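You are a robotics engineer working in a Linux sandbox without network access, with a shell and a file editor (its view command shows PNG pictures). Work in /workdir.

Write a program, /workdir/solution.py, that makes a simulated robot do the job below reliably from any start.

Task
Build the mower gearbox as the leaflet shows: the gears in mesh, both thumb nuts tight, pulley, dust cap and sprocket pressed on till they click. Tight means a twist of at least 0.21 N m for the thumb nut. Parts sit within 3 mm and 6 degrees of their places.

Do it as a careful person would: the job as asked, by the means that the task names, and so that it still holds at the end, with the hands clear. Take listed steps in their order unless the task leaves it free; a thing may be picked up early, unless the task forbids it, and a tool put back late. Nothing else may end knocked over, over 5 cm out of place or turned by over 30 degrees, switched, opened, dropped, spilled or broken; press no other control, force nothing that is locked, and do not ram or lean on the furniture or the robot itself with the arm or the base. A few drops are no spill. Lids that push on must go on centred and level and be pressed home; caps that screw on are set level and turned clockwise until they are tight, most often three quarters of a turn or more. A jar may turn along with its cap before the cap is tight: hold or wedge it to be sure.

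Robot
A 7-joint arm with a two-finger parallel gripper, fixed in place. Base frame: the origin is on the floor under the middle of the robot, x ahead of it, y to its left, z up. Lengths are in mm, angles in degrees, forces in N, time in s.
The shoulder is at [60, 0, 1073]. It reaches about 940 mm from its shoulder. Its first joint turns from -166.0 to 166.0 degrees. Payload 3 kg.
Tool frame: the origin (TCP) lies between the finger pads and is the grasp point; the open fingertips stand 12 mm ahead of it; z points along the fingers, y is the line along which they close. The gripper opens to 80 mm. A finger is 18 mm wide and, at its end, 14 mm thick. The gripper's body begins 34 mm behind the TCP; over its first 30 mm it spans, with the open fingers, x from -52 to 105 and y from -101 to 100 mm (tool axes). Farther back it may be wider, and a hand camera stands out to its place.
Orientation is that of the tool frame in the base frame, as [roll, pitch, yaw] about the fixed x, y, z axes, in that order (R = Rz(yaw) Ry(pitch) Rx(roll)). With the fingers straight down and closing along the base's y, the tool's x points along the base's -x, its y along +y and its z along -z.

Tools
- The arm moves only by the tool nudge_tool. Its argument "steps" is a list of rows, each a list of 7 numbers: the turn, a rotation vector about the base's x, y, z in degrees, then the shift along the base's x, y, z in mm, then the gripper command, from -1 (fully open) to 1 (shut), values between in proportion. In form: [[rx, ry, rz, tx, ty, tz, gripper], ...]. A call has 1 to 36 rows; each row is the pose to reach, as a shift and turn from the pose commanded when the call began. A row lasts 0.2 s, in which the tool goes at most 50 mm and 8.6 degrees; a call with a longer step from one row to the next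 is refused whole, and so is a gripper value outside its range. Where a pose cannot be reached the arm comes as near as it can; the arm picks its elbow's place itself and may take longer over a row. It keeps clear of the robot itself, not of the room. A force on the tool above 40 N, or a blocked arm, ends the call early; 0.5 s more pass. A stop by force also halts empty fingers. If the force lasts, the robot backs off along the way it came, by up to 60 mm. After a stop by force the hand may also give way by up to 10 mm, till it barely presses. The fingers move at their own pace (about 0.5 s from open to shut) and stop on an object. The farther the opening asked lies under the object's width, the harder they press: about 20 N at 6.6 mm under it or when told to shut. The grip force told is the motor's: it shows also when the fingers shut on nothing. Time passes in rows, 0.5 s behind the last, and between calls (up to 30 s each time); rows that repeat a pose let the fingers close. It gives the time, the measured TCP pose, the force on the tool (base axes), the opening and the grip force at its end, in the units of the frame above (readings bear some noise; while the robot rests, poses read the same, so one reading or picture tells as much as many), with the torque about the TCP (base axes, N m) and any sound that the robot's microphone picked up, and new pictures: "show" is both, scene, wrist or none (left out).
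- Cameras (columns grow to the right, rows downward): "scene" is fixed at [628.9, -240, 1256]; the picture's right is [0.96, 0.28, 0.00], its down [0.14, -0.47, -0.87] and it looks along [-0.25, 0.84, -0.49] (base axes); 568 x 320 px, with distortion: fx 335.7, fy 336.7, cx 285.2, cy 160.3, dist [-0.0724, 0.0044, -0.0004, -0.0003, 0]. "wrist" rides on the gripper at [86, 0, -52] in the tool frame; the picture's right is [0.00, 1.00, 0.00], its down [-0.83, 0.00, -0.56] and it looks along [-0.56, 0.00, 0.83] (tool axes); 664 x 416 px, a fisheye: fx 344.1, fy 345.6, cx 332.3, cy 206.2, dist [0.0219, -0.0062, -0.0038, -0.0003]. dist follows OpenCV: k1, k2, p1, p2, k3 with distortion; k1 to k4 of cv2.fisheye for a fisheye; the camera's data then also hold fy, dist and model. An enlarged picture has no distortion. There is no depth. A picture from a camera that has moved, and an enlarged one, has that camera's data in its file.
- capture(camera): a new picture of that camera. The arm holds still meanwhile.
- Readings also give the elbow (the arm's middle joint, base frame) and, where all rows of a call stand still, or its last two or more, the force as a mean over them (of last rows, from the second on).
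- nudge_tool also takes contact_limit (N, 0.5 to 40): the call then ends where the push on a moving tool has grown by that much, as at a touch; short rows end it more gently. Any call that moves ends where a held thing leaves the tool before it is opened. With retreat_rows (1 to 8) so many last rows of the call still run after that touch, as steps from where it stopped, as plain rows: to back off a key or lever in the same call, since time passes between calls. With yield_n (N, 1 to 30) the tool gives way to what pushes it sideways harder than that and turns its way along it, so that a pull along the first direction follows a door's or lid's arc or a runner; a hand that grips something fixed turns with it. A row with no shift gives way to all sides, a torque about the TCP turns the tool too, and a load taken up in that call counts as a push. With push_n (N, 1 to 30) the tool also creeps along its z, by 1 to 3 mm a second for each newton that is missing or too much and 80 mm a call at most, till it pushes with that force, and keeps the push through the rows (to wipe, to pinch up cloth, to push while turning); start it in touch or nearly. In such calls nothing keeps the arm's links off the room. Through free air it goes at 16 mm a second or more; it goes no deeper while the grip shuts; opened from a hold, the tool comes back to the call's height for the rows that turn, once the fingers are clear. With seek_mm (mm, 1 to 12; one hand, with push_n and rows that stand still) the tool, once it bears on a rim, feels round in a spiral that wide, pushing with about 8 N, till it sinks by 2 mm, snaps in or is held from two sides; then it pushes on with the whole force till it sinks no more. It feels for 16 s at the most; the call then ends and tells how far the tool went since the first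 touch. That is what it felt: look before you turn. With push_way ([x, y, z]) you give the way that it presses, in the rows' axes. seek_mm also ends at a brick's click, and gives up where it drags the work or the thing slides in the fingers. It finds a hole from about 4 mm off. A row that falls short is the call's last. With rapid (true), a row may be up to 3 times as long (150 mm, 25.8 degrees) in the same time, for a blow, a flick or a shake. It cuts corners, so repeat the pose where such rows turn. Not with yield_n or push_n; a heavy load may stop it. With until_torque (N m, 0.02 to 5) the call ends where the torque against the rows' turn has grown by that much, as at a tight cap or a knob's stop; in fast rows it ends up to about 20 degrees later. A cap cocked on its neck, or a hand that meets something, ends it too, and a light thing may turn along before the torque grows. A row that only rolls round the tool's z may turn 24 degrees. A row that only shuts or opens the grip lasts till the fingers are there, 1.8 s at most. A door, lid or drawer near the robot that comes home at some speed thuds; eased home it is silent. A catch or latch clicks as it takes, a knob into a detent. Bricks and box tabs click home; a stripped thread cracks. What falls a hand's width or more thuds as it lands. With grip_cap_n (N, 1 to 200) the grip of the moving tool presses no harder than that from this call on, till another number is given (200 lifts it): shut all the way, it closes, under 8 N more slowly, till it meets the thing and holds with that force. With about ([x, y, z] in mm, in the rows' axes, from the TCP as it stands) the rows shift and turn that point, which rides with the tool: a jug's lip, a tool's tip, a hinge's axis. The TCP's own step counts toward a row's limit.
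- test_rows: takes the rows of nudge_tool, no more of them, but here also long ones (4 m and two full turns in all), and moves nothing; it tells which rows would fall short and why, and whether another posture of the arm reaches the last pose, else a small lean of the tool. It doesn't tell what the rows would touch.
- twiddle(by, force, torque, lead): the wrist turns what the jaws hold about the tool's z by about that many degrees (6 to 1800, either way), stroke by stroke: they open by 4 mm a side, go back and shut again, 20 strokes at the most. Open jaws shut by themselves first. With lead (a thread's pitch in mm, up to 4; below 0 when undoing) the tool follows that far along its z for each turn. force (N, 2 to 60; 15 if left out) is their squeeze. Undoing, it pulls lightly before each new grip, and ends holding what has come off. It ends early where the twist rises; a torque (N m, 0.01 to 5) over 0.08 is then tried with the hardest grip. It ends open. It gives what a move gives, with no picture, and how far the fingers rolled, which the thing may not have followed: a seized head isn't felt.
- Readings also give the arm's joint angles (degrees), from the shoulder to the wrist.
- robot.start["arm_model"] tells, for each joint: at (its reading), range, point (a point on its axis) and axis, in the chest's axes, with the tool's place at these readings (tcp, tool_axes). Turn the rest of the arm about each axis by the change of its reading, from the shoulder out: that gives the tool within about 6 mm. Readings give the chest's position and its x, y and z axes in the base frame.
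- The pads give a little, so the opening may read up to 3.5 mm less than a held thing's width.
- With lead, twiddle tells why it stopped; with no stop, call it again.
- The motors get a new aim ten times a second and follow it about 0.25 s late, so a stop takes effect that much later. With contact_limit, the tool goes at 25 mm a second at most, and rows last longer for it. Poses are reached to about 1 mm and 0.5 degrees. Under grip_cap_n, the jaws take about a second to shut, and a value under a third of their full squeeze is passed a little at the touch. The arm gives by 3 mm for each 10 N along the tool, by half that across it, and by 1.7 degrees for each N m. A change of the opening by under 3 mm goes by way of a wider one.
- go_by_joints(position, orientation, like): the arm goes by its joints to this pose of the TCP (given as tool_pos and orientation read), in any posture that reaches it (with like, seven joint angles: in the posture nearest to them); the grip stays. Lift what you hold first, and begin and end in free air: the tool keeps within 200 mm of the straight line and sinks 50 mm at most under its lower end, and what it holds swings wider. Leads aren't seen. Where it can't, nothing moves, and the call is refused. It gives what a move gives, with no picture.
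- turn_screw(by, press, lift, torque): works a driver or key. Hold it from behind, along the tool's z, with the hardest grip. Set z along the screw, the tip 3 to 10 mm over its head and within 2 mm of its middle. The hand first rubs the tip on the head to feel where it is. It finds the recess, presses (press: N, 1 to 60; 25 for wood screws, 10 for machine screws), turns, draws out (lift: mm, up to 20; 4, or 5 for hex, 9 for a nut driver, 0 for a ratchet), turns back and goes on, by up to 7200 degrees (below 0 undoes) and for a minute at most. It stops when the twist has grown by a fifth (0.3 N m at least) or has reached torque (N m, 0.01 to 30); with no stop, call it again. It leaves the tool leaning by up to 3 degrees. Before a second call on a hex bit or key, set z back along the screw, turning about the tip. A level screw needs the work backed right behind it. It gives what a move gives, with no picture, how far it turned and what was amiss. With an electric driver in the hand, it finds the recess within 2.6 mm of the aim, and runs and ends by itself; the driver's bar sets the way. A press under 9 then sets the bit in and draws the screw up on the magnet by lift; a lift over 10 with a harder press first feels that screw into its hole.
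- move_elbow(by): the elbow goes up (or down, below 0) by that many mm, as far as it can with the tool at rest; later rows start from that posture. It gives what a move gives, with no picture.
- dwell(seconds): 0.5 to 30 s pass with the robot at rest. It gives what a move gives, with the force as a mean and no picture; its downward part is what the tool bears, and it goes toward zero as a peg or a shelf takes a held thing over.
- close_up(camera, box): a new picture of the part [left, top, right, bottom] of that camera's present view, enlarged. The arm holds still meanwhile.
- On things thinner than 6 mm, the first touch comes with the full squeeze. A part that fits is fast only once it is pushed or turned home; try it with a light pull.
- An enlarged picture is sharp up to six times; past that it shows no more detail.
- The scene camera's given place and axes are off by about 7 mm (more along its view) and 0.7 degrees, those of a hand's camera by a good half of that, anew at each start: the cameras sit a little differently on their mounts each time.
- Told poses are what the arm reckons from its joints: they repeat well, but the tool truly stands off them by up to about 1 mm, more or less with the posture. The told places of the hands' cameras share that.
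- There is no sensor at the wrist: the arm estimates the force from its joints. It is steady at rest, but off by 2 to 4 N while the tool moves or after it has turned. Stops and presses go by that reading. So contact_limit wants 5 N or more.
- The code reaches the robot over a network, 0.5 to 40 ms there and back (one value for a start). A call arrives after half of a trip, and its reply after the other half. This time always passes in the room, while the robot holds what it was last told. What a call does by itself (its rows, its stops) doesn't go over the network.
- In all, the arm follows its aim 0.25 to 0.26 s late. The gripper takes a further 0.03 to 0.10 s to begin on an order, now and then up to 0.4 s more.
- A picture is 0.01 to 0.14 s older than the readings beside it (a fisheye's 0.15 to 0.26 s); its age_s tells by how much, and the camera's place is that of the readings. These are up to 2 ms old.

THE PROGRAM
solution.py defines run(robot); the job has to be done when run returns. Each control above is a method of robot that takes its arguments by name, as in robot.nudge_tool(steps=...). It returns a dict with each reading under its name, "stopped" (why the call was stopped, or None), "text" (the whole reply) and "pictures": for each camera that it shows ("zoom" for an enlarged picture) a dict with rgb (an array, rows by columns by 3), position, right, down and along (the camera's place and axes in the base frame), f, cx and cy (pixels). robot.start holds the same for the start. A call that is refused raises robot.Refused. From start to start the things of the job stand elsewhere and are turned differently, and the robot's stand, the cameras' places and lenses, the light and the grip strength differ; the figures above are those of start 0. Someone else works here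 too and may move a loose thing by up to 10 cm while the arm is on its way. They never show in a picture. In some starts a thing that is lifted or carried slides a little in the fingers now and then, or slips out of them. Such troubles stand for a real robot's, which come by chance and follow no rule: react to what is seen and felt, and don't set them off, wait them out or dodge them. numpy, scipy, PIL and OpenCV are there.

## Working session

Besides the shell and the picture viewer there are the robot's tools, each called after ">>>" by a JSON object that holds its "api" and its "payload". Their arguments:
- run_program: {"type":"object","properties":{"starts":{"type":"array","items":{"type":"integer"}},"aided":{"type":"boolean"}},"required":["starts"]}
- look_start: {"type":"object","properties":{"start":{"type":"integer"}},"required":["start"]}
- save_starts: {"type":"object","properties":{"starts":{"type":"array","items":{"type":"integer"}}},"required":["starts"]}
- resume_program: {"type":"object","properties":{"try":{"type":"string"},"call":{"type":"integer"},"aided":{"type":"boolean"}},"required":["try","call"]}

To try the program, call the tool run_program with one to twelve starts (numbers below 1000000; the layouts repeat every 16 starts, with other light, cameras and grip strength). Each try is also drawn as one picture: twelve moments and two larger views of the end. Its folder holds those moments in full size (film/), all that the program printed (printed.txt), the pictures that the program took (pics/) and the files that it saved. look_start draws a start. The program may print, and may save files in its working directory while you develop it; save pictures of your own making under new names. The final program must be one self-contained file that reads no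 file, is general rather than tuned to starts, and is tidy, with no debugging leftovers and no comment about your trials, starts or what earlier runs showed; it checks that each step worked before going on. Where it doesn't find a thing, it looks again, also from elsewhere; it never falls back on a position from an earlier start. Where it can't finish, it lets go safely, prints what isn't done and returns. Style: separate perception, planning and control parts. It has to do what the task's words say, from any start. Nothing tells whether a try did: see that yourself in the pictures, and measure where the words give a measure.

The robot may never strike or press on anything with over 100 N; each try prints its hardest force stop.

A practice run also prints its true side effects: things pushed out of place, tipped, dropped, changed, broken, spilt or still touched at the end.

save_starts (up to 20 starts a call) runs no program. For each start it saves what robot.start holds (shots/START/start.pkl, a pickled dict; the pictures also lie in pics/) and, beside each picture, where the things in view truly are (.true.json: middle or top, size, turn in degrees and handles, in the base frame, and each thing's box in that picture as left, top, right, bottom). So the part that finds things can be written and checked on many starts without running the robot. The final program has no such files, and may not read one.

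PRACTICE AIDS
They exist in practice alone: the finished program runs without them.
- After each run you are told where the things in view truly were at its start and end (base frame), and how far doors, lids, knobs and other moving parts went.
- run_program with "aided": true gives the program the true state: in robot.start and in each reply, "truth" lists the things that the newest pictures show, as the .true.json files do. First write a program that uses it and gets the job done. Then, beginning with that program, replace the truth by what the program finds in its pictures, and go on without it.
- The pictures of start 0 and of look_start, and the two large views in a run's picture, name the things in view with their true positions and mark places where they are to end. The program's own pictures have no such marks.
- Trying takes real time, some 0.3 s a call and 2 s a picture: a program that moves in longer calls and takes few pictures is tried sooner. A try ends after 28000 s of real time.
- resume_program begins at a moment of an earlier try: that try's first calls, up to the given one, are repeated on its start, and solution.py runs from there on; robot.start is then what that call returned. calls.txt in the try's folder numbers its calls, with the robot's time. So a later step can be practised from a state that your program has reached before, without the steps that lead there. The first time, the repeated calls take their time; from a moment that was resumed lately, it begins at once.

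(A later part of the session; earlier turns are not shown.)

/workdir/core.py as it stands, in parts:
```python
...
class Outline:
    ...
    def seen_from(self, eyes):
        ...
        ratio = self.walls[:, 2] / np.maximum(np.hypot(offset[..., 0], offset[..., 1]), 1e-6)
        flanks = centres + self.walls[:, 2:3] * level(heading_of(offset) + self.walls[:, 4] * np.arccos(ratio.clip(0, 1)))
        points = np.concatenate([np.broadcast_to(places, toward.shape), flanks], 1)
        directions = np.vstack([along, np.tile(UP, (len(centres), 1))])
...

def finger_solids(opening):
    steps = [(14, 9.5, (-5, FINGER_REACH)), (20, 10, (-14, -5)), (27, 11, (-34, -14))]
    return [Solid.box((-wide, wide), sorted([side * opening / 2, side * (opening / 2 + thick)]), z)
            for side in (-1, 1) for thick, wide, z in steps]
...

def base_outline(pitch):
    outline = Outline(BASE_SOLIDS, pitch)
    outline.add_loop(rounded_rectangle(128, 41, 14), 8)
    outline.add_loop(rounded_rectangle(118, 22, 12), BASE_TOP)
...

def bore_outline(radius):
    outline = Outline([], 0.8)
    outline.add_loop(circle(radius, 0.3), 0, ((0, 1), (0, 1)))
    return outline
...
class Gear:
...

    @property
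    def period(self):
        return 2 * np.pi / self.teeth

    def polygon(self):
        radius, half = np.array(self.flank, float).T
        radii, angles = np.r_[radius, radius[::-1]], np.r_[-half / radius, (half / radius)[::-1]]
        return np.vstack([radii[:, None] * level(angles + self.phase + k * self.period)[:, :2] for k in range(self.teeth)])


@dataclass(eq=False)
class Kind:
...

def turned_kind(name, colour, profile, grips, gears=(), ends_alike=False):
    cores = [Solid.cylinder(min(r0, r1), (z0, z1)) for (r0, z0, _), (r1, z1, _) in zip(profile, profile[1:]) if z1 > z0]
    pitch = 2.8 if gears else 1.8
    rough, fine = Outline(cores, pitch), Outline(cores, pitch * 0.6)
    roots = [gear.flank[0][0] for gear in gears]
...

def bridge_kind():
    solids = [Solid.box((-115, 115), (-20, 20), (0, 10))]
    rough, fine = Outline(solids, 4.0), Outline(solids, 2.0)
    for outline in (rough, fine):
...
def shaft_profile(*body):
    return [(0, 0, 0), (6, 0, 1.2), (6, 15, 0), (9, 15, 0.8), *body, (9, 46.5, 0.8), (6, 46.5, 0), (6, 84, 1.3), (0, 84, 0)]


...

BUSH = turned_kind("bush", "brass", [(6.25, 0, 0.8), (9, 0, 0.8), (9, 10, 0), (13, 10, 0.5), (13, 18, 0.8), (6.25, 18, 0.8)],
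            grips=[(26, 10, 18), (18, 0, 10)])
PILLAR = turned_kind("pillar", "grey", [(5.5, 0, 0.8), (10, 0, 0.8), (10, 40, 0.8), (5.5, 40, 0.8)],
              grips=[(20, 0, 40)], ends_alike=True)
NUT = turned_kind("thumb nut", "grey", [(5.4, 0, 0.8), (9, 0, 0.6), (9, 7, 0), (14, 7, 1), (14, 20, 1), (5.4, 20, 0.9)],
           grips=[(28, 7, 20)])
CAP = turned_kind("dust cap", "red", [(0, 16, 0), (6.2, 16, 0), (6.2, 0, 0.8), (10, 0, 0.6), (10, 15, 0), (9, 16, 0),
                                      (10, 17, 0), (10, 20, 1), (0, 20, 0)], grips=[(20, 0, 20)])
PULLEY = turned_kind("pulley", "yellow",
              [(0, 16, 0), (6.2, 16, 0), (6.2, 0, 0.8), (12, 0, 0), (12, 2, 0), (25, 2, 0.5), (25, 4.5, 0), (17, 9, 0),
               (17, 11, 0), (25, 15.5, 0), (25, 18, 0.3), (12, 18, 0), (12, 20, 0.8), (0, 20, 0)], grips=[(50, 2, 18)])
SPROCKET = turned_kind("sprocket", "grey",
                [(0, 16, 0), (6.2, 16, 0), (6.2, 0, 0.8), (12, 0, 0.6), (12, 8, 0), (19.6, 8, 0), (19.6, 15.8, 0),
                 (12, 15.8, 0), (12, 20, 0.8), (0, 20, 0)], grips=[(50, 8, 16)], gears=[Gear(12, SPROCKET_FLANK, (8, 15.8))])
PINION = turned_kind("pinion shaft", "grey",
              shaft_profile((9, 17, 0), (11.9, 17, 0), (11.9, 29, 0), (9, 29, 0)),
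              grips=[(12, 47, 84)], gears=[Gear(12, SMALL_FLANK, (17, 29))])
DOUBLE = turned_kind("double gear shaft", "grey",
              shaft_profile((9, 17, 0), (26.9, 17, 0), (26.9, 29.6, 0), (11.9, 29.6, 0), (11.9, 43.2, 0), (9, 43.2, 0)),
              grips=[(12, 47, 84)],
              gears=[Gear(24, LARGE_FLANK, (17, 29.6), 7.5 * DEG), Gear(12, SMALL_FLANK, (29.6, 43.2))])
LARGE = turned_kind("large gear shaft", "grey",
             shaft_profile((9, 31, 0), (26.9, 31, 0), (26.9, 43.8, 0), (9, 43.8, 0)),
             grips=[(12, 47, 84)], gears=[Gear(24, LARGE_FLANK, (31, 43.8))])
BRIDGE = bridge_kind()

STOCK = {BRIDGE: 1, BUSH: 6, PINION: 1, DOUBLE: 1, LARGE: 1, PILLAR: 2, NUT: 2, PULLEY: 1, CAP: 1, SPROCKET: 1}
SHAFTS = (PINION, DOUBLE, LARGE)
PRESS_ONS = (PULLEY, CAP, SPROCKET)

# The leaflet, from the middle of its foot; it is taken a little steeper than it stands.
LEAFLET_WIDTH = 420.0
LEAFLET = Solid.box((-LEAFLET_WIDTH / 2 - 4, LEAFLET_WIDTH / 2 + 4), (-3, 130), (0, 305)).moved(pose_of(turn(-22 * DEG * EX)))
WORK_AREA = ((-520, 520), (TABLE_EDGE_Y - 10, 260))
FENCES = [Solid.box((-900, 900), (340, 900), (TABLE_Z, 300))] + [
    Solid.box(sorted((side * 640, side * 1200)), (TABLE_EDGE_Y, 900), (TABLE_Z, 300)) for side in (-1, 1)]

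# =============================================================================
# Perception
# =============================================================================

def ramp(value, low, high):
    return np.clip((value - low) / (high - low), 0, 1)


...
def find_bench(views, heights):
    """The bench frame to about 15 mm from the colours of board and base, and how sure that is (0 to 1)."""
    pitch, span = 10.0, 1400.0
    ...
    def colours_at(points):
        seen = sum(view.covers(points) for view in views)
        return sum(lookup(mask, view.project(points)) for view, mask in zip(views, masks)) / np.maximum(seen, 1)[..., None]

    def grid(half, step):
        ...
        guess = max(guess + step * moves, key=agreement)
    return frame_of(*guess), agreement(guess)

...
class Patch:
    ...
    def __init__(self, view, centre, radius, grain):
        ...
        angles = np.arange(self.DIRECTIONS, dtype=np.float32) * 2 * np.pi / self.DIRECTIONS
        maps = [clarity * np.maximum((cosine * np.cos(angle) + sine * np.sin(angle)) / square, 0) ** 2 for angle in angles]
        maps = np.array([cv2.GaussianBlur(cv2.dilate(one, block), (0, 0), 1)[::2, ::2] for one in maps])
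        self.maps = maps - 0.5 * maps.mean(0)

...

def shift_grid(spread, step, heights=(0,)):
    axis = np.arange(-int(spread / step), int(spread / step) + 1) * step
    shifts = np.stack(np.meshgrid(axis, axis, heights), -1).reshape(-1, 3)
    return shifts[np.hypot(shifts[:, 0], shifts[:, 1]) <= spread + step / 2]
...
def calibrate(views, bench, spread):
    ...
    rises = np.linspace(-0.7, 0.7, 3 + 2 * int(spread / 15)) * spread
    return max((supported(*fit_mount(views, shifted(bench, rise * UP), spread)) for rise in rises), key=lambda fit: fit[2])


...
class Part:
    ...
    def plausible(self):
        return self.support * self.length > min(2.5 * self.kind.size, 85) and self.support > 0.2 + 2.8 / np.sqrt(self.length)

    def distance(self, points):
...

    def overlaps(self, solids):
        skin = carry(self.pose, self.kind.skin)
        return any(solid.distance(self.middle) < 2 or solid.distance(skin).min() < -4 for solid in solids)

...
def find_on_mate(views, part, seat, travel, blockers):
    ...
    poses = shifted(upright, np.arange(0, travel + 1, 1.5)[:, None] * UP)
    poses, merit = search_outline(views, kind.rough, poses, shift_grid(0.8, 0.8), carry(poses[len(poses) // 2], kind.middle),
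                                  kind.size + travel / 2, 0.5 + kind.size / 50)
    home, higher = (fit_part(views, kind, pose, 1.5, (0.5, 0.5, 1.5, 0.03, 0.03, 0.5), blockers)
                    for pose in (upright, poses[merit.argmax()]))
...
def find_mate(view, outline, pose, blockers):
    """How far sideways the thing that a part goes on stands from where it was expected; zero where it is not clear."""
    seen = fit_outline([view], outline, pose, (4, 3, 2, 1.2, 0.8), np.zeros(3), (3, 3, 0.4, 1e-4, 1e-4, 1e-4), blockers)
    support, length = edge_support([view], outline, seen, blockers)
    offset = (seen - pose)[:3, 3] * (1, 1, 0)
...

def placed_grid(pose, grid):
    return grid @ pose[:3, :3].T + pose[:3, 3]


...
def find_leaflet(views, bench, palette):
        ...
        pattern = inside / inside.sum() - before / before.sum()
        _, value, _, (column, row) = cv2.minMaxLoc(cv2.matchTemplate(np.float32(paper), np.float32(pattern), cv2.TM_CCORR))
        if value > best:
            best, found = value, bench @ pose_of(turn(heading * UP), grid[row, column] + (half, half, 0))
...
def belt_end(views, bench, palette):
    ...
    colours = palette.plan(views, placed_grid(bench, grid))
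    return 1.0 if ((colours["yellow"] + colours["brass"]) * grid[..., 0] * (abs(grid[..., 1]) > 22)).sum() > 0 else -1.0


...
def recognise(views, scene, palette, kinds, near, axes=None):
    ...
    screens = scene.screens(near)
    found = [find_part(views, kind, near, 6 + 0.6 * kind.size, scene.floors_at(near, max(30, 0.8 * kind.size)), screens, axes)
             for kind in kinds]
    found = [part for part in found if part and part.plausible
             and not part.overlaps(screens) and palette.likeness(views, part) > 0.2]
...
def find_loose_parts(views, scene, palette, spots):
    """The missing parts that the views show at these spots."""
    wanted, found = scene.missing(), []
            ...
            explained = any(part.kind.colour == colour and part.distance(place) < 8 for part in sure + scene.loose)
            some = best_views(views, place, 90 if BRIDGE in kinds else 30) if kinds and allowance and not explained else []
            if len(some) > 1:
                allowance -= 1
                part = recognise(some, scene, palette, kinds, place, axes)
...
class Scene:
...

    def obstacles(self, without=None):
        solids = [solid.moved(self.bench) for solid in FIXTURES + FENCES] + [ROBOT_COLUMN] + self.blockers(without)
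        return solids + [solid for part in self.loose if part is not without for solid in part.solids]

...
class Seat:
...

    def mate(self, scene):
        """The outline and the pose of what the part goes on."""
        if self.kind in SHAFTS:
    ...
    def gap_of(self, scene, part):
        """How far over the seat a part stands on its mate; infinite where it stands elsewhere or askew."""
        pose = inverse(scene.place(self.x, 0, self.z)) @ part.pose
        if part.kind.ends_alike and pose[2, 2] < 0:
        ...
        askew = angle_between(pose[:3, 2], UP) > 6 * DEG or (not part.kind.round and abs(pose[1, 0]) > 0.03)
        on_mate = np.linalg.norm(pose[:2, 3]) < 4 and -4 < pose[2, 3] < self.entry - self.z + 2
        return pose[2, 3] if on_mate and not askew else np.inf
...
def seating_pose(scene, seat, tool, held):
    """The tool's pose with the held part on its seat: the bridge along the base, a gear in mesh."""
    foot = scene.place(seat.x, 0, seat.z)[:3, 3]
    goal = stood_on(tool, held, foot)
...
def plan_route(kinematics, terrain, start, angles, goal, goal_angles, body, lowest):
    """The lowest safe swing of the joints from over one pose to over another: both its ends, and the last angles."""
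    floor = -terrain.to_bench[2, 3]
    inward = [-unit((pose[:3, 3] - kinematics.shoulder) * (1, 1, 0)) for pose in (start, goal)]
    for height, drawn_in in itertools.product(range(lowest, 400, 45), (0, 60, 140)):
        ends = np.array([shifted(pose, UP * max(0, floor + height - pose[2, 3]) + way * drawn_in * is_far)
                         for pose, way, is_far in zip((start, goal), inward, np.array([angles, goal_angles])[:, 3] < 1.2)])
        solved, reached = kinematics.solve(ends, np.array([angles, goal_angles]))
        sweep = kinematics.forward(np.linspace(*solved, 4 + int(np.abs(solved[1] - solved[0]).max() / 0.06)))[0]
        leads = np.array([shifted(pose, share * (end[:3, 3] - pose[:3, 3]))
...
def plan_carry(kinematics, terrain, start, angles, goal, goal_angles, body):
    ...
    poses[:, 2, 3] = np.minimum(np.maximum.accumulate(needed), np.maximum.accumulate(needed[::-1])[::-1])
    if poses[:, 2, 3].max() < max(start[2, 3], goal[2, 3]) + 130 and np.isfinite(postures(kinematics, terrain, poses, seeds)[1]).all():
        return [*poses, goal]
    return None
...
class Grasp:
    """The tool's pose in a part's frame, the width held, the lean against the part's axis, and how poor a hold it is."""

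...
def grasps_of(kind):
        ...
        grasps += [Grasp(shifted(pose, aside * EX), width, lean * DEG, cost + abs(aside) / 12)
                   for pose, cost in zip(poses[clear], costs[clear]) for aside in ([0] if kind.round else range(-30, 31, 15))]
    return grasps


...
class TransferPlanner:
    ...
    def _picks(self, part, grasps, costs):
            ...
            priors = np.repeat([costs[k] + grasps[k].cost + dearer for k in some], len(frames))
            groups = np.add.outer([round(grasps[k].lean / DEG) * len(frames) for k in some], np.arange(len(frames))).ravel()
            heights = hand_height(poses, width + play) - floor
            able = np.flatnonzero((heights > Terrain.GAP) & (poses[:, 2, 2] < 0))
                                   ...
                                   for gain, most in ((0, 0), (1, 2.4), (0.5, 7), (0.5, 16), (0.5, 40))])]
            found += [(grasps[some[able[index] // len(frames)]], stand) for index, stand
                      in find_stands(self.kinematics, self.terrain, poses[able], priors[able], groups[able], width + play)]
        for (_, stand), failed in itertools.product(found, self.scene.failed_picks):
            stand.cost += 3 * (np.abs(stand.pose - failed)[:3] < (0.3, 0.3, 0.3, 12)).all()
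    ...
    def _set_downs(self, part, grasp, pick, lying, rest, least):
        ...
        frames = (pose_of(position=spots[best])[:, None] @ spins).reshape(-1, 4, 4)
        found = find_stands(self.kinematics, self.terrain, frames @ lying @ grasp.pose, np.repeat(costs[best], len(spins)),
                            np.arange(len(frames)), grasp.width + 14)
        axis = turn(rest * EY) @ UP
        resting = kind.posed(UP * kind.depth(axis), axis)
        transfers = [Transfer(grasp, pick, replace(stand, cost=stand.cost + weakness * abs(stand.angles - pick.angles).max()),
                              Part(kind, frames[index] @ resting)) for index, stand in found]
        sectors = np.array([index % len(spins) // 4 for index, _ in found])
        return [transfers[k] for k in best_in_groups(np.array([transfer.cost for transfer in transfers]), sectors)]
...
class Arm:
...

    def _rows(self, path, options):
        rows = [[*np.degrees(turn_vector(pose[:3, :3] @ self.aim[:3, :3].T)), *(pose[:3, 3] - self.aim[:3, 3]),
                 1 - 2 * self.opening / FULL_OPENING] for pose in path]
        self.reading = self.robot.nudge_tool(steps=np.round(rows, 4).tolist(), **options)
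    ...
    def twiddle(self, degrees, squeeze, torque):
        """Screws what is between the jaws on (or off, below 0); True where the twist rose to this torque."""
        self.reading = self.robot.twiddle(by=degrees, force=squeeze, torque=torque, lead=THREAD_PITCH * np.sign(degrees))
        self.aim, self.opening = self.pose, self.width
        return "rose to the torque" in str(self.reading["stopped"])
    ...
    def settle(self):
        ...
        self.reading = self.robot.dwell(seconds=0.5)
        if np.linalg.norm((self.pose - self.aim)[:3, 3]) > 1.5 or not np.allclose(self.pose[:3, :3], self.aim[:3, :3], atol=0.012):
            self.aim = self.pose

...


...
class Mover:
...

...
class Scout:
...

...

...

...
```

```bash
cd /workdir; export OMP_NUM_THREADS=1 OPENBLAS_NUM_THREADS=1; cat > t45.py <<'E'
from off import *
import sys
order=leaflet_order(-1)
for run in sys.argv[1:]:
    V=run_views(run); out=[]
    for k in range(1,17):
        try: b=state(run,f'done{k}')
        except Exception: continue
        n=pickle.load(open(glob.glob(f'/workdir/runs/{run}/state_done{k}.pkl')[0],'rb'))[0]
        v=[v for v in V if v.n<=n][-1]; S=b.scene
        for seat in order[k:k+3]:
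            if seat.kind is not order[k].kind and not (seat.kind in SHAFTS+PRESS_ONS and order[k].kind in SHAFTS+PRESS_ONS): continue
            foot=S.place(seat.x,0,seat.z); p=Part(seat.kind,foot)
            if not v.covers(p.middle): continue
            seen=find_on_mate([v],p,foot,seat.entry-seat.z,S.blockers())
            out.append(f'{seat.kind.name[:6]}{seat.z:.0f}:{seen.support:.2f}/{seen.length:.0f}{"!" if seen.plausible else ""} L{b.scout.palette.likeness([v],seen):.2f}')
    print(run,' '.join(out),flush=True)
E
(timeout 500 python3 t45.py 023_start107 023_start110 &  timeout 500 python3 t45.py 023_start111 023_start122; wait)
```

```text
023_start107 bush12:0.21/209 L0.00 bush12:0.21/230 L0.00 large 14:0.23/309 L0.02 double14:0.16/739 L0.01 large 14:0.14/361 L0.08 pillar22:0.23/20 L0.06 bush62:0.24/221 L0.00 bush62:0.18/248 L0.00 bush62:0.12/283 L0.00 bush62:0.22/172 L0.00 bush62:0.19/222 L0.00 thumb 72:0.25/62 L0.20 dust c82:0.16/218 L0.00 sprock82:0.11/91 L0.00 sprock82:0.16/250 L0.02
023_start111 bush12:0.19/256 L0.00 bush12:0.18/152 L0.00 large 14:0.16/312 L0.01 double14:0.11/748 L0.02 large 14:0.10/585 L0.16 pillar22:0.40/35 L0.02 pillar22:0.11/284 L0.17 bush62:0.16/285 L0.00 bush62:0.14/232 L0.00 bush62:0.15/221 L0.00 bush62:0.21/126 L0.00 bush62:0.20/103 L0.00 dust c82:0.17/243 L0.00
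023_start110 bush12:0.27/143 L0.00 bush12:0.32/139 L0.00 large 14:0.21/349 L0.00 double14:0.16/754 L0.01 large 14:0.18/581 L0.17 pillar22:0.32/47 L0.01 pillar22:0.17/248 L0.09 bush62:0.20/288 L0.00 bush62:0.20/232 L0.00 bush62:0.27/222 L0.00 bush62:0.26/118 L0.00 dust c82:0.24/248 L0.00
023_start122 bush12:0.19/166 L0.00 bush12:0.00/1 L0.00 bush12:0.21/180 L0.00 large 14:0.16/297 L0.03 double14:0.10/748 L0.01 large 14:0.14/585 L0.17 pillar22:0.23/69 L0.03 pillar22:0.06/240 L0.08 bush62:0.13/230 L0.00 bush62:0.23/293 L0.00 bush62:0.17/228 L0.00 bush62:0.18/142 L0.00 bush62:0.26/136 L0.00 dust c82:0.12/248 L0.00 sprock82:0.13/193 L0.08
```

```bash
cd /workdir; ls runs/023_start105 | head -40; sed -n '1,6p;100,108p' runs/023_start105/calls.txt | cut -c1-300; ls runs/023_start105/pics | head -8; ls runs/023_start105/pics | wc -l; cat runs/023_start105/pics/$(ls runs/023_start105/pics | grep json | sed -n 9p); df -h /workdir | tail -1; du -sh runs; python3 -m pyflakes --version; python3 -m pycodestyle --version
```

```text
calls.txt
film
film.png
log.txt
pics
printed.txt
solution.py
state_done1.pkl
state_done10.pkl
state_done11.pkl
state_done12.pkl
state_done13.pkl
state_done14.pkl
state_done15.pkl
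state_done16.pkl
state_done17.pkl
state_done2.pkl
state_done3.pkl
state_done4.pkl
state_done5.pkl
state_done6.pkl
state_done7.pkl
state_done8.pkl
state_done9.pkl
state_explored.pkl
views.pkl
1 0.0 s close_up
2 0.1 s close_up
3 7.9 s go_by_joints
4 8.9 s dwell
5 8.9 s close_up
6 11.0 s go_by_joints
100 151.7 s nudge_tool
101 152.8 s dwell
102 152.8 s close_up
103 160.2 s nudge_tool
104 163.0 s go_by_joints
105 163.7 s nudge_tool
106 164.7 s dwell
107 164.8 s close_up
108 165.7 s nudge_tool
000_scene.json
000_scene.png
000_wrist.json
000_wrist.png
001_zoom.json
001_zoom.png
002_zoom.json
002_zoom.png
316
{"position": [276.6, 473.7, 960.3], "right": [-0.7002, 0.714, -0.0006], "down": [0.5942, 0.5832, 0.5539], "along": [0.3959, 0.3874, -0.8326], "f": 415.7, "cx": 332.5, "cy": 328.0, "age_s": 0.237}/dev/vda        252G  7.6G   74G  10% /
6.1G	runs
python3.13: No module named pyflakes
python3.13: No module named pycodestyle
```

```bash
cd /workdir; awk 'length>120{print FILENAME":"FNR": "length}' src/*.py; cat > lint.py <<'E'
import ast,sys,re,builtins
src=open(sys.argv[1]).read(); t=ast.parse(src)
names=[n.id for n in ast.walk(t) if isinstance(n,ast.Name) and isinstance(n.ctx,ast.Load)]+[n.attr for n in ast.walk(t) if isinstance(n,ast.Attribute) and isinstance(n.ctx,ast.Load)]
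for n in ast.walk(t):
    if isinstance(n,(ast.FunctionDef,ast.ClassDef)) and n.name not in names and not n.name.startswith('__'): print('unused def',n.name)
    if isinstance(n,ast.FunctionDef):
        loads={m.id for m in ast.walk(n) if isinstance(m,ast.Name) and isinstance(m.ctx,ast.Load)}
        st={m.id for m in ast.walk(n) if isinstance(m,ast.Name) and isinstance(m.ctx,ast.Store)}|{a.arg for a in n.args.args}
        for x in st-loads-{'_','self'}: print('unused local',n.name,x)
        if not ast.get_docstring(n) and len(n.body)>3 and n.name!='__init__': print('no doc',n.name)
    if isinstance(n,ast.Attribute) and isinstance(n.ctx,ast.Store) and n.attr not in names: print('unused attr',n.attr)
for n in t.body+[m for c in t.body if isinstance(c,ast.ClassDef) for m in c.body]:
    if isinstance(n,ast.Assign):
        for m in ast.walk(n):
            if isinstance(m,ast.Name) and isinstance(m.ctx,ast.Store) and m.id not in names: print('unused const',m.id)
import symtable
top=symtable.symtable(src,'s','exec'); G={s.get_name() for s in top.get_symbols() if s.is_assigned() or s.is_imported() or s.is_namespace()}
def walk(s):
    for y in s.get_symbols():
        if y.is_global() and y.is_referenced() and y.get_name() not in G and not hasattr(builtins,y.get_name()): print('undefined',y.get_name(),s.get_name())
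    for c in s.get_children(): walk(c)
walk(top)
for i,l in enumerate(src.split('\n'),1):
    if len(l)>120: print('long',i,l.strip()[:60])
    if l!=l.rstrip(): print('trailing',i)
E
python3 lint.py core.py | grep -v ^long
```

```text
src/b_models.py:133: 122
src/b_models.py:235: 123
src/b_models.py:306: 124
src/b_models.py:313: 125
src/b_models.py:326: 125
src/b_models.py:345: 126
src/c1_views.py:93: 123
src/c2_edges.py:109: 123
src/c2_edges.py:163: 123
src/c3_parts.py:34: 125
src/c3_parts.py:106: 125
src/c4_survey.py:69: 123
src/c4_survey.py:116: 126
src/c4_survey.py:132: 123
src/d2_paths.py:77: 123
src/d2_paths.py:98: 135
src/d3_grasps.py:5: 121
src/d3_grasps.py:34: 126
src/d3_grasps.py:197: 124
src/d3_grasps.py:203: 123
src/d3_grasps.py:244: 123
src/d3_grasps.py:248: 126
src/e1_arm.py:62: 121
src/e1_arm.py:81: 131
src/e5_fitter.py:36: 126
src/e5_fitter.py:39: 126
src/e5_fitter.py:117: 151
src/e5_fitter.py:156: 126
src/f_builder.py:47: 161
src/f_builder.py:59: 212
src/f_builder.py:96: 126
no doc base_outline
no doc turned_kind
no doc bridge_kind
no doc __post_init__
no doc _rows
no doc _is_hop
unused local _find_base attempt
no doc _find_base
no doc prepare
undefined log _line_up
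undefined log _insert
undefined log _inspect
undefined log fill_next_seat
undefined log _advance
```

```bash
cd /workdir; cp -r src snap/src_1945; cat > /tmp/e.py <<'E'
import sys; sys.path.insert(0,'/workdir')
from ed import *
edit('b_models',
('''        flanks = centres + self.walls[:, 2:3] * level(heading_of(offset) + self.walls[:, 4] * np.arccos(ratio.clip(0, 1)))
''','''        bearings = heading_of(offset) + self.walls[:, 4] * np.arccos(ratio.clip(0, 1))
        flanks = centres + self.walls[:, 2:3] * level(bearings)
'''),
('''        return np.vstack([radii[:, None] * level(angles + self.phase + k * self.period)[:, :2] for k in range(self.teeth)])
''','''        return np.vstack([radii[:, None] * level(angles + self.phase + k * self.period)[:, :2]
                          for k in range(self.teeth)])
'''),
('''def base_outline(pitch):
''','''def base_outline(pitch):
    """The flange, the block, the bores and the studs of the gearbox's base."""
'''),
('''def bore_outline(radius):
''','''def bore_outline(radius):
    """The rim of a bore, from its middle."""
'''),
('''ends_alike=False):
    cores = [Solid.cylinder(min(r0, r1), (z0, z1)) for (r0, z0, _), (r1, z1, _) in zip(profile, profile[1:]) if z1 > z0]
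''','''ends_alike=False):
    """A kind of round part, from its profile as `Outline.add_turned` takes it."""
    cores = [Solid.cylinder(min(r0, r1), (z0, z1)) for (r0, z0, _), (r1, z1, _) in zip(profile, profile[1:]) if z1 > z0]
'''),
('''def bridge_kind():
''','''def bridge_kind():
    """The bridge plate, with its holes for the bushes and the studs."""
'''),
('''def finger_solids(opening):
''','''def finger_solids(opening):
    """Both fingers, in the tool frame."""
'''),
('''    return [(0, 0, 0), (6, 0, 1.2), (6, 15, 0), (9, 15, 0.8), *body, (9, 46.5, 0.8), (6, 46.5, 0), (6, 84, 1.3), (0, 84, 0)]
''','''    """A shaft's profile, with these corners between its two shoulders."""
    return [(0, 0, 0), (6, 0, 1.2), (6, 15, 0), (9, 15, 0.8), *body,
            (9, 46.5, 0.8), (6, 46.5, 0), (6, 84, 1.3), (0, 84, 0)]
'''),
('''LEAFLET = Solid.box((-LEAFLET_WIDTH / 2 - 4, LEAFLET_WIDTH / 2 + 4), (-3, 130), (0, 305)).moved(pose_of(turn(-22 * DEG * EX)))
''','''LEAFLET = Solid.box((-LEAFLET_WIDTH / 2 - 4, LEAFLET_WIDTH / 2 + 4), (-3, 130), (0, 305)).moved(
    pose_of(turn(-22 * DEG * EX)))

# Where parts are looked for, and walls that keep the hand from the rest of the room.
'''))
cut('b_models','BUSH = turned_kind','BRIDGE = bridge_kind()','''BUSH = turned_kind(
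    "bush", "brass",
    [(6.25, 0, 0.8), (9, 0, 0.8), (9, 10, 0), (13, 10, 0.5), (13, 18, 0.8), (6.25, 18, 0.8)],
    grips=[(26, 10, 18), (18, 0, 10)])
PILLAR = turned_kind(
    "pillar", "grey",
    [(5.5, 0, 0.8), (10, 0, 0.8), (10, 40, 0.8), (5.5, 40, 0.8)],
    grips=[(20, 0, 40)], ends_alike=True)
NUT = turned_kind(
    "thumb nut", "grey",
    [(5.4, 0, 0.8), (9, 0, 0.6), (9, 7, 0), (14, 7, 1), (14, 20, 1), (5.4, 20, 0.9)],
    grips=[(28, 7, 20)])
CAP = turned_kind(
    "dust cap", "red",
    [(0, 16, 0), (6.2, 16, 0), (6.2, 0, 0.8), (10, 0, 0.6), (10, 15, 0), (9, 16, 0), (10, 17, 0), (10, 20, 1),
     (0, 20, 0)],
    grips=[(20, 0, 20)])
PULLEY = turned_kind(
    "pulley", "yellow",
    [(0, 16, 0), (6.2, 16, 0), (6.2, 0, 0.8), (12, 0, 0), (12, 2, 0), (25, 2, 0.5), (25, 4.5, 0), (17, 9, 0),
     (17, 11, 0), (25, 15.5, 0), (25, 18, 0.3), (12, 18, 0), (12, 20, 0.8), (0, 20, 0)],
    grips=[(50, 2, 18)])
SPROCKET = turned_kind(
    "sprocket", "grey",
    [(0, 16, 0), (6.2, 16, 0), (6.2, 0, 0.8), (12, 0, 0.6), (12, 8, 0), (19.6, 8, 0), (19.6, 15.8, 0),
     (12, 15.8, 0), (12, 20, 0.8), (0, 20, 0)],
    grips=[(50, 8, 16)], gears=[Gear(12, SPROCKET_FLANK, (8, 15.8))])
PINION = turned_kind(
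    "pinion shaft", "grey",
    shaft_profile((9, 17, 0), (11.9, 17, 0), (11.9, 29, 0), (9, 29, 0)),
    grips=[(12, 47, 84)], gears=[Gear(12, SMALL_FLANK, (17, 29))])
DOUBLE = turned_kind(
    "double gear shaft", "grey",
    shaft_profile((9, 17, 0), (26.9, 17, 0), (26.9, 29.6, 0), (11.9, 29.6, 0), (11.9, 43.2, 0), (9, 43.2, 0)),
    grips=[(12, 47, 84)], gears=[Gear(24, LARGE_FLANK, (17, 29.6), 7.5 * DEG), Gear(12, SMALL_FLANK, (29.6, 43.2))])
LARGE = turned_kind(
    "large gear shaft", "grey",
    shaft_profile((9, 31, 0), (26.9, 31, 0), (26.9, 43.8, 0), (9, 43.8, 0)),
    grips=[(12, 47, 84)], gears=[Gear(24, LARGE_FLANK, (31, 43.8))])
''')
edit('c1_views',
('''        return sum(lookup(mask, view.project(points)) for view, mask in zip(views, masks)) / np.maximum(seen, 1)[..., None]
''','''        total = sum(lookup(mask, view.project(points)) for view, mask in zip(views, masks))
        return total / np.maximum(seen, 1)[..., None]
'''),
('''    """The bench frame to about 15 mm from the colours of board and base, and how sure that is (0 to 1)."""''',
 '''    """The bench frame, roughly, from the colours of the board and the base; it is sought at these heights."""'''),
('''    return frame_of(*guess), agreement(guess)''','''    return frame_of(*guess)'''),
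('''def ramp(value, low, high):
''','''def ramp(value, low, high):
    """0 up to `low` and 1 from `high` on, with a straight rise between."""
'''))
edit('c2_edges',
('''        maps = [clarity * np.maximum((cosine * np.cos(angle) + sine * np.sin(angle)) / square, 0) ** 2 for angle in angles]
''','''        maps = [clarity * np.maximum((cosine * np.cos(angle) + sine * np.sin(angle)) / square, 0) ** 2
                for angle in angles]
'''),
('''    return max((supported(*fit_mount(views, shifted(bench, rise * UP), spread)) for rise in rises), key=lambda fit: fit[2])
''','''    fits = [supported(*fit_mount(views, shifted(bench, rise * UP), spread)) for rise in rises]
    return max(fits, key=lambda fit: fit[2])
'''),
('''def shift_grid(spread, step, heights=(0,)):
''','''def shift_grid(spread, step, heights=(0,)):
    """Level shifts, `step` apart and up to `spread` long, at each of these heights."""
'''))
edit('c3_parts',
('''        return self.support * self.length > min(2.5 * self.kind.size, 85) and self.support > 0.2 + 2.8 / np.sqrt(self.length)
''','''        """Whether enough of its outline lay on edges to rule out chance."""
        long_enough = self.support * self.length > min(2.5 * self.kind.size, 85)
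        return long_enough and self.support > 0.2 + 2.8 / np.sqrt(self.length)
'''),
('''    def overlaps(self, solids):
''','''    def overlaps(self, solids):
        """Whether it reaches into one of these solids, or stands in the same place."""
'''),
('''    poses, merit = search_outline(views, kind.rough, poses, shift_grid(0.8, 0.8), carry(poses[len(poses) // 2], kind.middle),
                                  kind.size + travel / 2, 0.5 + kind.size / 50)
''','''    halfway = carry(poses[len(poses) // 2], kind.middle)
    poses, merit = search_outline(views, kind.rough, poses, shift_grid(0.8, 0.8), halfway,
                                  kind.size + travel / 2, 0.5 + kind.size / 50)
'''),
('''    """How far sideways the thing that a part goes on stands from where it was expected; zero where it is not clear."""
    seen = fit_outline([view], outline, pose, (4, 3, 2, 1.2, 0.8), np.zeros(3), (3, 3, 0.4, 1e-4, 1e-4, 1e-4), blockers)
''','''    """How far sideways the thing that a part goes on stands from its expected place; zero where it is not clear."""
    sideways = (3, 3, 0.4, 1e-4, 1e-4, 1e-4)
    seen = fit_outline([view], outline, pose, (4, 3, 2, 1.2, 0.8), np.zeros(3), sideways, blockers)
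'''))
edit('c4_survey',
('''        _, value, _, (column, row) = cv2.minMaxLoc(cv2.matchTemplate(np.float32(paper), np.float32(pattern), cv2.TM_CCORR))
''','''        match = cv2.matchTemplate(np.float32(paper), np.float32(pattern), cv2.TM_CCORR)
        _, value, _, (column, row) = cv2.minMaxLoc(match)
'''),
('''    return 1.0 if ((colours["yellow"] + colours["brass"]) * grid[..., 0] * (abs(grid[..., 1]) > 22)).sum() > 0 else -1.0
''','''    label = (colours["yellow"] + colours["brass"]) * (abs(grid[..., 1]) > 22)
    return 1.0 if (label * grid[..., 0]).sum() > 0 else -1.0
'''),
('''    found = [find_part(views, kind, near, 6 + 0.6 * kind.size, scene.floors_at(near, max(30, 0.8 * kind.size)), screens, axes)
             for kind in kinds]
''','''    floors = [scene.floors_at(near, max(30, 0.8 * kind.size)) for kind in kinds]
    found = [find_part(views, kind, near, 6 + 0.6 * kind.size, heights, screens, axes)
             for kind, heights in zip(kinds, floors)]
'''),
('''    """The missing parts that the views show at these spots."""''',
 '''    """The missing parts that the views show at these spots: first those that stand, then those that lie or lean."""'''),
('''            some = best_views(views, place, 90 if BRIDGE in kinds else 30) if kinds and allowance and not explained else []
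            if len(some) > 1:
''','''            if explained or not kinds or not allowance:
                continue
            some = best_views(views, place, 90 if BRIDGE in kinds else 30)
            if len(some) > 1:
'''),
('''def placed_grid(pose, grid):
''','''def placed_grid(pose, grid):
    """As `carry`, for one pose and points in any arrangement."""
'''))
edit('c5_scene',
('''    def obstacles(self, without=None):
''','''    def obstacles(self, without=None):
        """All that the hand must keep off."""
'''))
edit('d2_paths',
('''        ends = np.array([shifted(pose, UP * max(0, floor + height - pose[2, 3]) + way * drawn_in * is_far)
                         for pose, way, is_far in zip((start, goal), inward, np.array([angles, goal_angles])[:, 3] < 1.2)])
        solved, reached = kinematics.solve(ends, np.array([angles, goal_angles]))
''','''        ends = np.array([shifted(pose, UP * max(0, floor + height - pose[2, 3]) + way * drawn_in * is_far)
                         for pose, way, is_far in zip((start, goal), inward, stretched)])
        solved, reached = kinematics.solve(ends, seeds)
'''),
('''    floor = -terrain.to_bench[2, 3]
''','''    floor, seeds = -terrain.to_bench[2, 3], np.array([angles, goal_angles])
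    stretched = seeds[:, 3] < 1.2
'''),
('''    if poses[:, 2, 3].max() < max(start[2, 3], goal[2, 3]) + 130 and np.isfinite(postures(kinematics, terrain, poses, seeds)[1]).all():
''','''    low = poses[:, 2, 3].max() < max(start[2, 3], goal[2, 3]) + 130
    if low and np.isfinite(postures(kinematics, terrain, poses, seeds)[1]).all():
'''))
edit('d3_grasps',
('''    """The tool's pose in a part's frame, the width held, the lean against the part's axis, and how poor a hold it is."""''',
 '''    """The tool's pose in a part's frame, the width held, the lean against the part's axis, and the hold's cost."""'''),
('''                   for pose, cost in zip(poses[clear], costs[clear]) for aside in ([0] if kind.round else range(-30, 31, 15))]
''','''                   for pose, cost in zip(poses[clear], costs[clear])
                   for aside in ([0] if kind.round else range(-30, 31, 15))]
'''),
('''            groups = np.add.outer([round(grasps[k].lean / DEG) * len(frames) for k in some], np.arange(len(frames))).ravel()
''','''            leans = np.array([round(grasps[k].lean / DEG) for k in some])
            groups = np.add.outer(leans * len(frames), np.arange(len(frames))).ravel()
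'''),
('''            found += [(grasps[some[able[index] // len(frames)]], stand) for index, stand
                      in find_stands(self.kinematics, self.terrain, poses[able], priors[able], groups[able], width + play)]
''','''            stands = find_stands(self.kinematics, self.terrain, poses[able], priors[able], groups[able], width + play)
            found += [(grasps[some[able[index] // len(frames)]], stand) for index, stand in stands]
'''),
('''        found = find_stands(self.kinematics, self.terrain, frames @ lying @ grasp.pose, np.repeat(costs[best], len(spins)),
                            np.arange(len(frames)), grasp.width + 14)
''','''        found = find_stands(self.kinematics, self.terrain, frames @ lying @ grasp.pose,
                            np.repeat(costs[best], len(spins)), np.arange(len(frames)), grasp.width + 14)
        for _, stand in found:
            stand.cost += weakness * abs(stand.angles - pick.angles).max()
'''),
('''        transfers = [Transfer(grasp, pick, replace(stand, cost=stand.cost + weakness * abs(stand.angles - pick.angles).max()),
                              Part(kind, frames[index] @ resting)) for index, stand in found]
''','''        transfers = [Transfer(grasp, pick, stand, Part(kind, frames[index] @ resting)) for index, stand in found]
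'''))
edit('e1_arm',
('''        self.reading = self.robot.twiddle(by=degrees, force=squeeze, torque=torque, lead=THREAD_PITCH * np.sign(degrees))
''','''        self.reading = self.robot.twiddle(by=degrees, force=squeeze, torque=torque, lead=THREAD_PITCH)
'''),
('''        """Screws what is between the jaws on (or off, below 0); True where the twist rose to this torque."""''',
 '''        """Screws on what is between the jaws; True where the twist rose to this torque."""'''),
('''        if np.linalg.norm((self.pose - self.aim)[:3, 3]) > 1.5 or not np.allclose(self.pose[:3, :3], self.aim[:3, :3], atol=0.012):
''','''        miss = self.pose - self.aim
        if np.linalg.norm(miss[:3, 3]) > 1.5 or np.abs(miss[:3, :3]).max() > 0.012:
'''),
('''    def _rows(self, path, options):
''','''    def _rows(self, path, options):
        """One call through these poses; True where the tool got to the last."""
'''),
('''    def picture(self, camera, box):
''','''    def picture(self, camera, box):
        """An enlarged picture of a part of a camera's view."""
'''))
edit('e2_mover',
('''    def _is_hop(self, terrain, goal, angles):
''','''    def _is_hop(self, terrain, goal, angles):
        """Whether the goal is near enough, and the way free enough, to go in a straight line."""
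'''))
edit('e3_scout',
('''    def _find_base(self):
''','''    def _find_base(self):
        """Finds the gearbox's base from afar, then from nearer by; gives the views of it."""
'''),
('for attempt in range(3):','for _ in range(3):'),
('find_bench(wide, (700, 760, 820))[0]','find_bench(wide, (700, 760, 820))'),
('''    def _sweep(self, heading=-90, slant=12):
''','''    def _sweep(self, heading=-90, slant=12):
        """Overlapping views of the whole work area."""
'''))
edit('e4_handler',
('''    def check_hold(self):
''','''    def check_hold(self):
        """Raises Trouble where the held part is gone, and notes where to look for it."""
'''),
('''    def let_go(self, opening, height, part=None):
''','''    def let_go(self, opening, height, part=None):
        """Opens the fingers and takes them up off the part."""
'''))
E
python3 /tmp/e.py; cat > src/e5_fitter.py <<'E'


class Fitter:
    """Puts the part in the hand on its seat, and makes it fast there."""

    HOME = 4.0          # a part that is this near its seat drops the rest of the way
    TIGHT = 0.36        # N m
    NUT_HOME = 1.2      # a nut that is seen this near its seat bears on the bridge
    NUT_GRIP = 18.0     # the height over a nut's foot at which it is turned

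    def __init__(self, handler, scout):
        self.handler, self.scout = handler, scout
        self.mover, self.arm, self.scene = handler.mover, handler.arm, handler.scene

    def place(self, seat, stand):
        """Puts the held part on its mate and lets it go; gives the part as it should stand then."""
        for spiral in (3, 4, 6):
            goal = self._line_up(seat, stand)
            self.arm.clicked = False
            if self._insert(seat, goal, spiral):
                break
            self.handler.rise(max(seat.travel + 12 - self._gap(goal), 4))
            self.handler.check_hold()
        else:
            raise Trouble("the part does not go on")
        part = replace(self.mover.held, pose=self.arm.pose @ self.mover.held.pose)
        if seat.kind is NUT:
            self.arm.twiddle(360, 15, self.TIGHT)
        self.handler.let_go(max(stand.opening, self.arm.opening), 45)
        return part

    def _line_up(self, seat, stand):
        """Holds the part over its mate and looks at both; gives the tool's pose with the part on its seat."""
        arm, scene, kind = self.arm, self.scene, seat.kind
        self.handler.go(shifted(stand.pose, UP * (seat.travel + 12 + 0.8 * min(kind.radius, 25))), stand.angles)
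        foot = carry(arm.pose, self.mover.held.pose[:3, 3])
        view = self.mover.snap(foot, min(kind.height + 35, 80) if kind.round else 200)
        self.handler.check_hold()
        held = find_held(view, self.mover.held, arm.pose)
        if held.support < 0.28:
            raise Trouble("the part's place in the fingers is not clear")
        self.mover.held = held
        if angle_between(arm.pose[:3, :3] @ held.axis, UP) > (4 if kind is NUT else 25) * DEG:
            raise Trouble("the part has turned in the fingers")
        blockers = [*replace(held, pose=arm.pose @ held.pose).solids, *scene.blockers()]
        offset = find_mate(view, *seat.mate(scene), blockers) if kind.round else np.zeros(3)
        goal = seating_pose(scene, seat, arm.pose, held)
        if not Terrain(scene).room(shifted(goal, self.HOME * UP)[None], hand_points(round(arm.width) + 6), 1)[0]:
            raise Trouble("the hand has no room at the seat with this hold")
        return shifted(goal, offset)

    def _gap(self, goal):
        """How far the tool stands over a goal."""
        return (self.arm.pose - goal)[2, 3]

    def _insert(self, seat, goal, spiral):
        """Pushes the part onto its mate, feeling for the way where it bears on a rim; True where it went on."""
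        arm, travel = self.arm, seat.travel
        arm.move(shifted(goal, UP * (travel + 12)), shifted(goal, UP * (travel + 3)), stride=5, rest=1,
                 contact_limit=self.handler.TOUCH)
        if self._gap(goal) > travel + 8:
            return False
        arm.press(8, rest=int(travel / 1.5) + 6)
        if seat.kind is NUT:
            return not arm.press(8, rest=10, seek_mm=spiral) and self._gap(goal) < travel + 1.5
        enough = travel - 3 if seat.kind in PRESS_ONS else self.HOME
        for _ in range(3):
            self.handler.check_hold()
            gap = self._gap(goal)
            if gap < enough:
                break
            if seat.kind in SHAFTS and gap < travel - 1.5:
                self._wiggle(carry(arm.pose, self.mover.held.pose[:3, 3]))
            elif gap < travel - 3:
                arm.press(10, rest=int(gap / 1.5) + 6)
            if self._gap(goal) > enough:
                arm.press(10, rest=15, seek_mm=spiral)
            if self._gap(goal) > gap - 1.5:
                break
        if self._gap(goal) >= enough:
            return False
        for force in (14, 20) if seat.kind in PRESS_ONS else ():
            if not arm.clicked:
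                arm.press(force, rest=12)
        return True

    def _wiggle(self, foot):
        """Turns a shaft to and fro under a light push, so that its teeth find the gaps of the next gear."""
        angles = np.r_[np.arange(1, 9), np.arange(7, -9, -1), np.arange(-7, 1)] * 1.2 * DEG
        self.arm.press(6, *(turned(self.arm.aim, angle * UP, foot) for angle in angles))

    def secure(self, seat, part):
        """Sees that a part that was let go on its mate is home and fast, and notes it as fitted."""
        part = self._inspect(seat, part)
        if seat.kind is NUT:
            part = self._tighten(seat, part)
        elif seat.kind in PRESS_ONS and not self.arm.clicked:
            part = self._press_home(seat, part)
        if seat.gap_of(self.scene, part) > SEATED:
            self.scene.loose.append(part)
            raise Trouble("the part is not home")
        pose = seat.pose(self.scene)
        spin = heading_of(part.pose[:3, 0]) - heading_of(pose[:3, 0]) if part.kind.gears else 0
        self.scene.fitted.append(replace(part, pose=pose @ pose_of(turn(spin * UP))))

    def look_on_mate(self, seat):
        """Notes a missing part that stands on the seat's mate as a loose one."""
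        part = Part(seat.kind, seat.pose(self.scene))
        views = self.scout.near_views(part.middle, seat.kind.size + 25)
        self.scene.loose += filter(None, [views and self._seen_on_mate(seat, part, views)])

    def _seen_on_mate(self, seat, part, views):
        """The part as the views show it upright on its mate; or None."""
        seen = find_on_mate(views, part, seat.pose(self.scene), seat.travel, self.scene.blockers())
        return seen if seen.plausible and np.isfinite(seat.gap_of(self.scene, seen)) else None

    def _inspect(self, seat, part):
        """The part as it stands on its mate, from where the hand is and, in doubt, from two more sides."""
        radius = seat.kind.size + 25
        views = [self.mover.snap(part.middle, radius)]
        seen = self._seen_on_mate(seat, part, views)
        if not seen or (seat.kind is not NUT and seat.gap_of(self.scene, seen) > SEATED):
            seen = self._seen_on_mate(seat, part, views + self.scout.near_views(part.middle, radius))
        if not seen:
            self.handler.lost = seat.kind, part.middle
            raise Trouble("the part did not stay on its seat")
        return seen

    def _stand_over(self, seat, part, height, width):
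        """Takes the hand over a seat with the fingers down and this far apart; gives its pose at a height there."""
        planner = TransferPlanner(self.mover.kinematics, self.scene, part, seat.pose(self.scene))
        stand = planner.reach_down(height, width)
        if stand is None:
            raise Trouble("the hand has no room at the seat")
        self.handler.go(shifted(stand.pose, 55 * UP), stand.angles)
        self.arm.move(opening=width, rest=2)
        return stand.pose

    def _tighten(self, seat, nut):
        """Screws a nut down till it is seen home, and once more from there with the hardest grip.

        The last round ends at a twist well over the one required: that asked for, or that at which the pads slip.
        """
        for _ in range(7):
            gap = max(seat.gap_of(self.scene, nut), 0)
            pose = self._stand_over(seat, nut, self.NUT_GRIP, 2 * NUT.radius + 12)
            self.arm.move(shifted(pose, UP * gap), stride=10, contact_limit=self.handler.TOUCH)
            for _ in range(1 + int(gap / 2.5)):
                if self.arm.twiddle(720 if gap < self.NUT_HOME else 1080, 60, self.TIGHT):
                    break
            self.handler.rise(45)
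            nut = self._inspect(seat, nut)
            if max(gap, seat.gap_of(self.scene, nut)) < self.NUT_HOME:
                return nut
        self.scene.loose.append(nut)
        raise Trouble("the nut does not come tight")

    def _press_home(self, seat, part):
        """Presses a part down its shaft with the shut fingertips till it clicks."""
        arm, gap = self.arm, max(seat.gap_of(self.scene, part), 0)
        pose = self._stand_over(seat, part, part.kind.height + FINGER_REACH + 2, 0)
        arm.move(shifted(pose, UP * (gap + 4)), stride=10, contact_limit=self.handler.TOUCH)
        for force in (12, 22, 30):
            if not arm.clicked:
                arm.press(force, rest=15)
        self.handler.rise(55)
        arm.move(opening=FULL_OPENING, rest=2)
        return self._inspect(seat, part)
E
cat > /tmp/e.py <<'E'
import sys; sys.path.insert(0,'/workdir')
from ed import *
edit('d0_order',
('''    def mate(self, scene):
''','''    @property
    def travel(self):
        """How far the part slides on its mate."""
        return self.entry - self.z

    def pose(self, scene):
        """The part's pose on the seat."""
        return scene.place(self.x, 0, self.z)

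    def mate(self, scene):
'''),
('inverse(scene.place(self.x, 0, self.z))','inverse(self.pose(scene))'),
('self.entry - self.z + 2','self.travel + 2'),
('scene.place(seat.x, 0, seat.z)[:3, 3]','seat.pose(scene)[:3, 3]'))
cut('f_builder','class Builder','    def withdraw','''class Builder:
    """Works through the leaflet, and tries each step again till it has worked."""

    TRIES = 20

    def __init__(self, robot):
        self.mover = Mover(robot)
        self.scout = Scout(self.mover)
        self.scene = self.handler = self.fitter = None
        self.to_do = leaflet_order(-1)

    def prepare(self):
        """Surveys the work place, and lists the seats for the way round that the base stands."""
        self.scout.explore()
        self.scene, self.to_do = self.scout.scene, leaflet_order(self.scout.belt_side)
        self.handler = Handler(self.mover, self.scene)
        self.fitter = Fitter(self.handler, self.scout)

    def fill_next_seat(self):
        """Fits a part on the first seat of the list; raises Trouble where that cannot be done."""
        seat, reason = self.to_do[0], "it kept needing another hold"
        for _ in range(self.TRIES):
            try:
                if self.mover.held:
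                    self.handler.put_back()
                if self._advance(seat):
                    self.to_do.pop(0)
                    return
            except Deadlock as trouble:
                reason = trouble
                break
            except (Trouble, self.mover.arm.robot.Refused) as trouble:
                reason = trouble
                print(f"The {seat.kind.name} needs another go: {trouble}.")
        raise Trouble(f"the {seat} could not be fitted: {reason}")

    def _advance(self, seat):
        """Brings a part one transfer nearer to the seat; True once it is fitted."""
        self._account_for(seat)
        part, aside = self._choose(seat)
        place, kind = part.middle, part.kind
        views = self.scout.locate(part)
        if not views:
            self.scout.search(kind, place)
            return False
        if not aside and seat.gap_of(self.scene, part) < (np.inf if kind in (NUT, *PRESS_ONS) else SEATED):
            self.scene.loose.remove(part)
            self.mover.arm.clicked = False
            self.fitter.secure(seat, part)
            return True
        planner = self._planner(part, seat)
        transfer = planner.clearing() if aside else planner.plan()
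        if transfer is None:
            raise Trouble("there is no way to take the part")
        self.scene.failed_picks.append(transfer.pick.pose)
        self.handler.take(part, transfer, views)
        if transfer.resting:
            self.handler.set_down(transfer.place, transfer.resting)
        else:
            self.fitter.secure(seat, self.fitter.place(seat, transfer.place))
        self.scene.failed_picks.pop()
        return not transfer.resting

    def _account_for(self, seat):
        """Looks for a missing part on the seat's mate, where one got away, and all over if none is at hand."""
        if seat.kind in self.scene.missing():
            self.fitter.look_on_mate(seat)
        if self.handler.lost:
            lost, self.handler.lost = self.handler.lost, None
            self.scout.search(*lost)
        if all(part.kind is not seat.kind for part in self.scene.loose):
            self.scout.search(seat.kind)

    def _planner(self, part, seat, scene=None):
        return TransferPlanner(self.mover.kinematics, scene or self.scene, part, seat.pose(self.scene))

    def _choose(self, seat):
        """The part to take next, and whether it is only in the way of the one that is wanted."""
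        parts = [part for part in self.scene.loose if part.kind is seat.kind]
        if not parts:
            raise Deadlock("no such part was found")
        for part in parts:
            if part.distance(seat.pose(self.scene)[:3, 3]) < 40:
                return part, False
        planners = {part: self._planner(part, seat) for part in parts}
        direct = {part: planners[part].direct(part) for part in parts}
        for part in sorted(parts, key=lambda part: direct[part].cost if direct[part] else 50 + part.tilt):
            if direct[part] or planners[part].plan():
                return part, False
        hindrance = self._hindrance(parts, seat)
        return (hindrance, True) if hindrance else (parts[0], False)

    def _hindrance(self, parts, seat):
        """A loose part that keeps the hand from one of these parts or from the seat, and can be moved; or None."""
        foot = seat.pose(self.scene)[:3, 3]
        for part in parts:
            nearness = {other: min(other.distance(foot), other.distance(part.middle))
                        for other in self.scene.loose if other is not part}
            near = [other for other in sorted(nearness, key=nearness.get) if nearness[other] < 130]
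            cleared = replace(self.scene, loose=[other for other in self.scene.loose if other not in near])
            if near and self._planner(part, seat, cleared).plan():
                return next((other for other in near if self._planner(other, seat).clearing()), None)
        return None

''')
E
python3 /tmp/e.py; python3 build.py; python3 lint.py core.py
```

```text
no doc __post_init__
```

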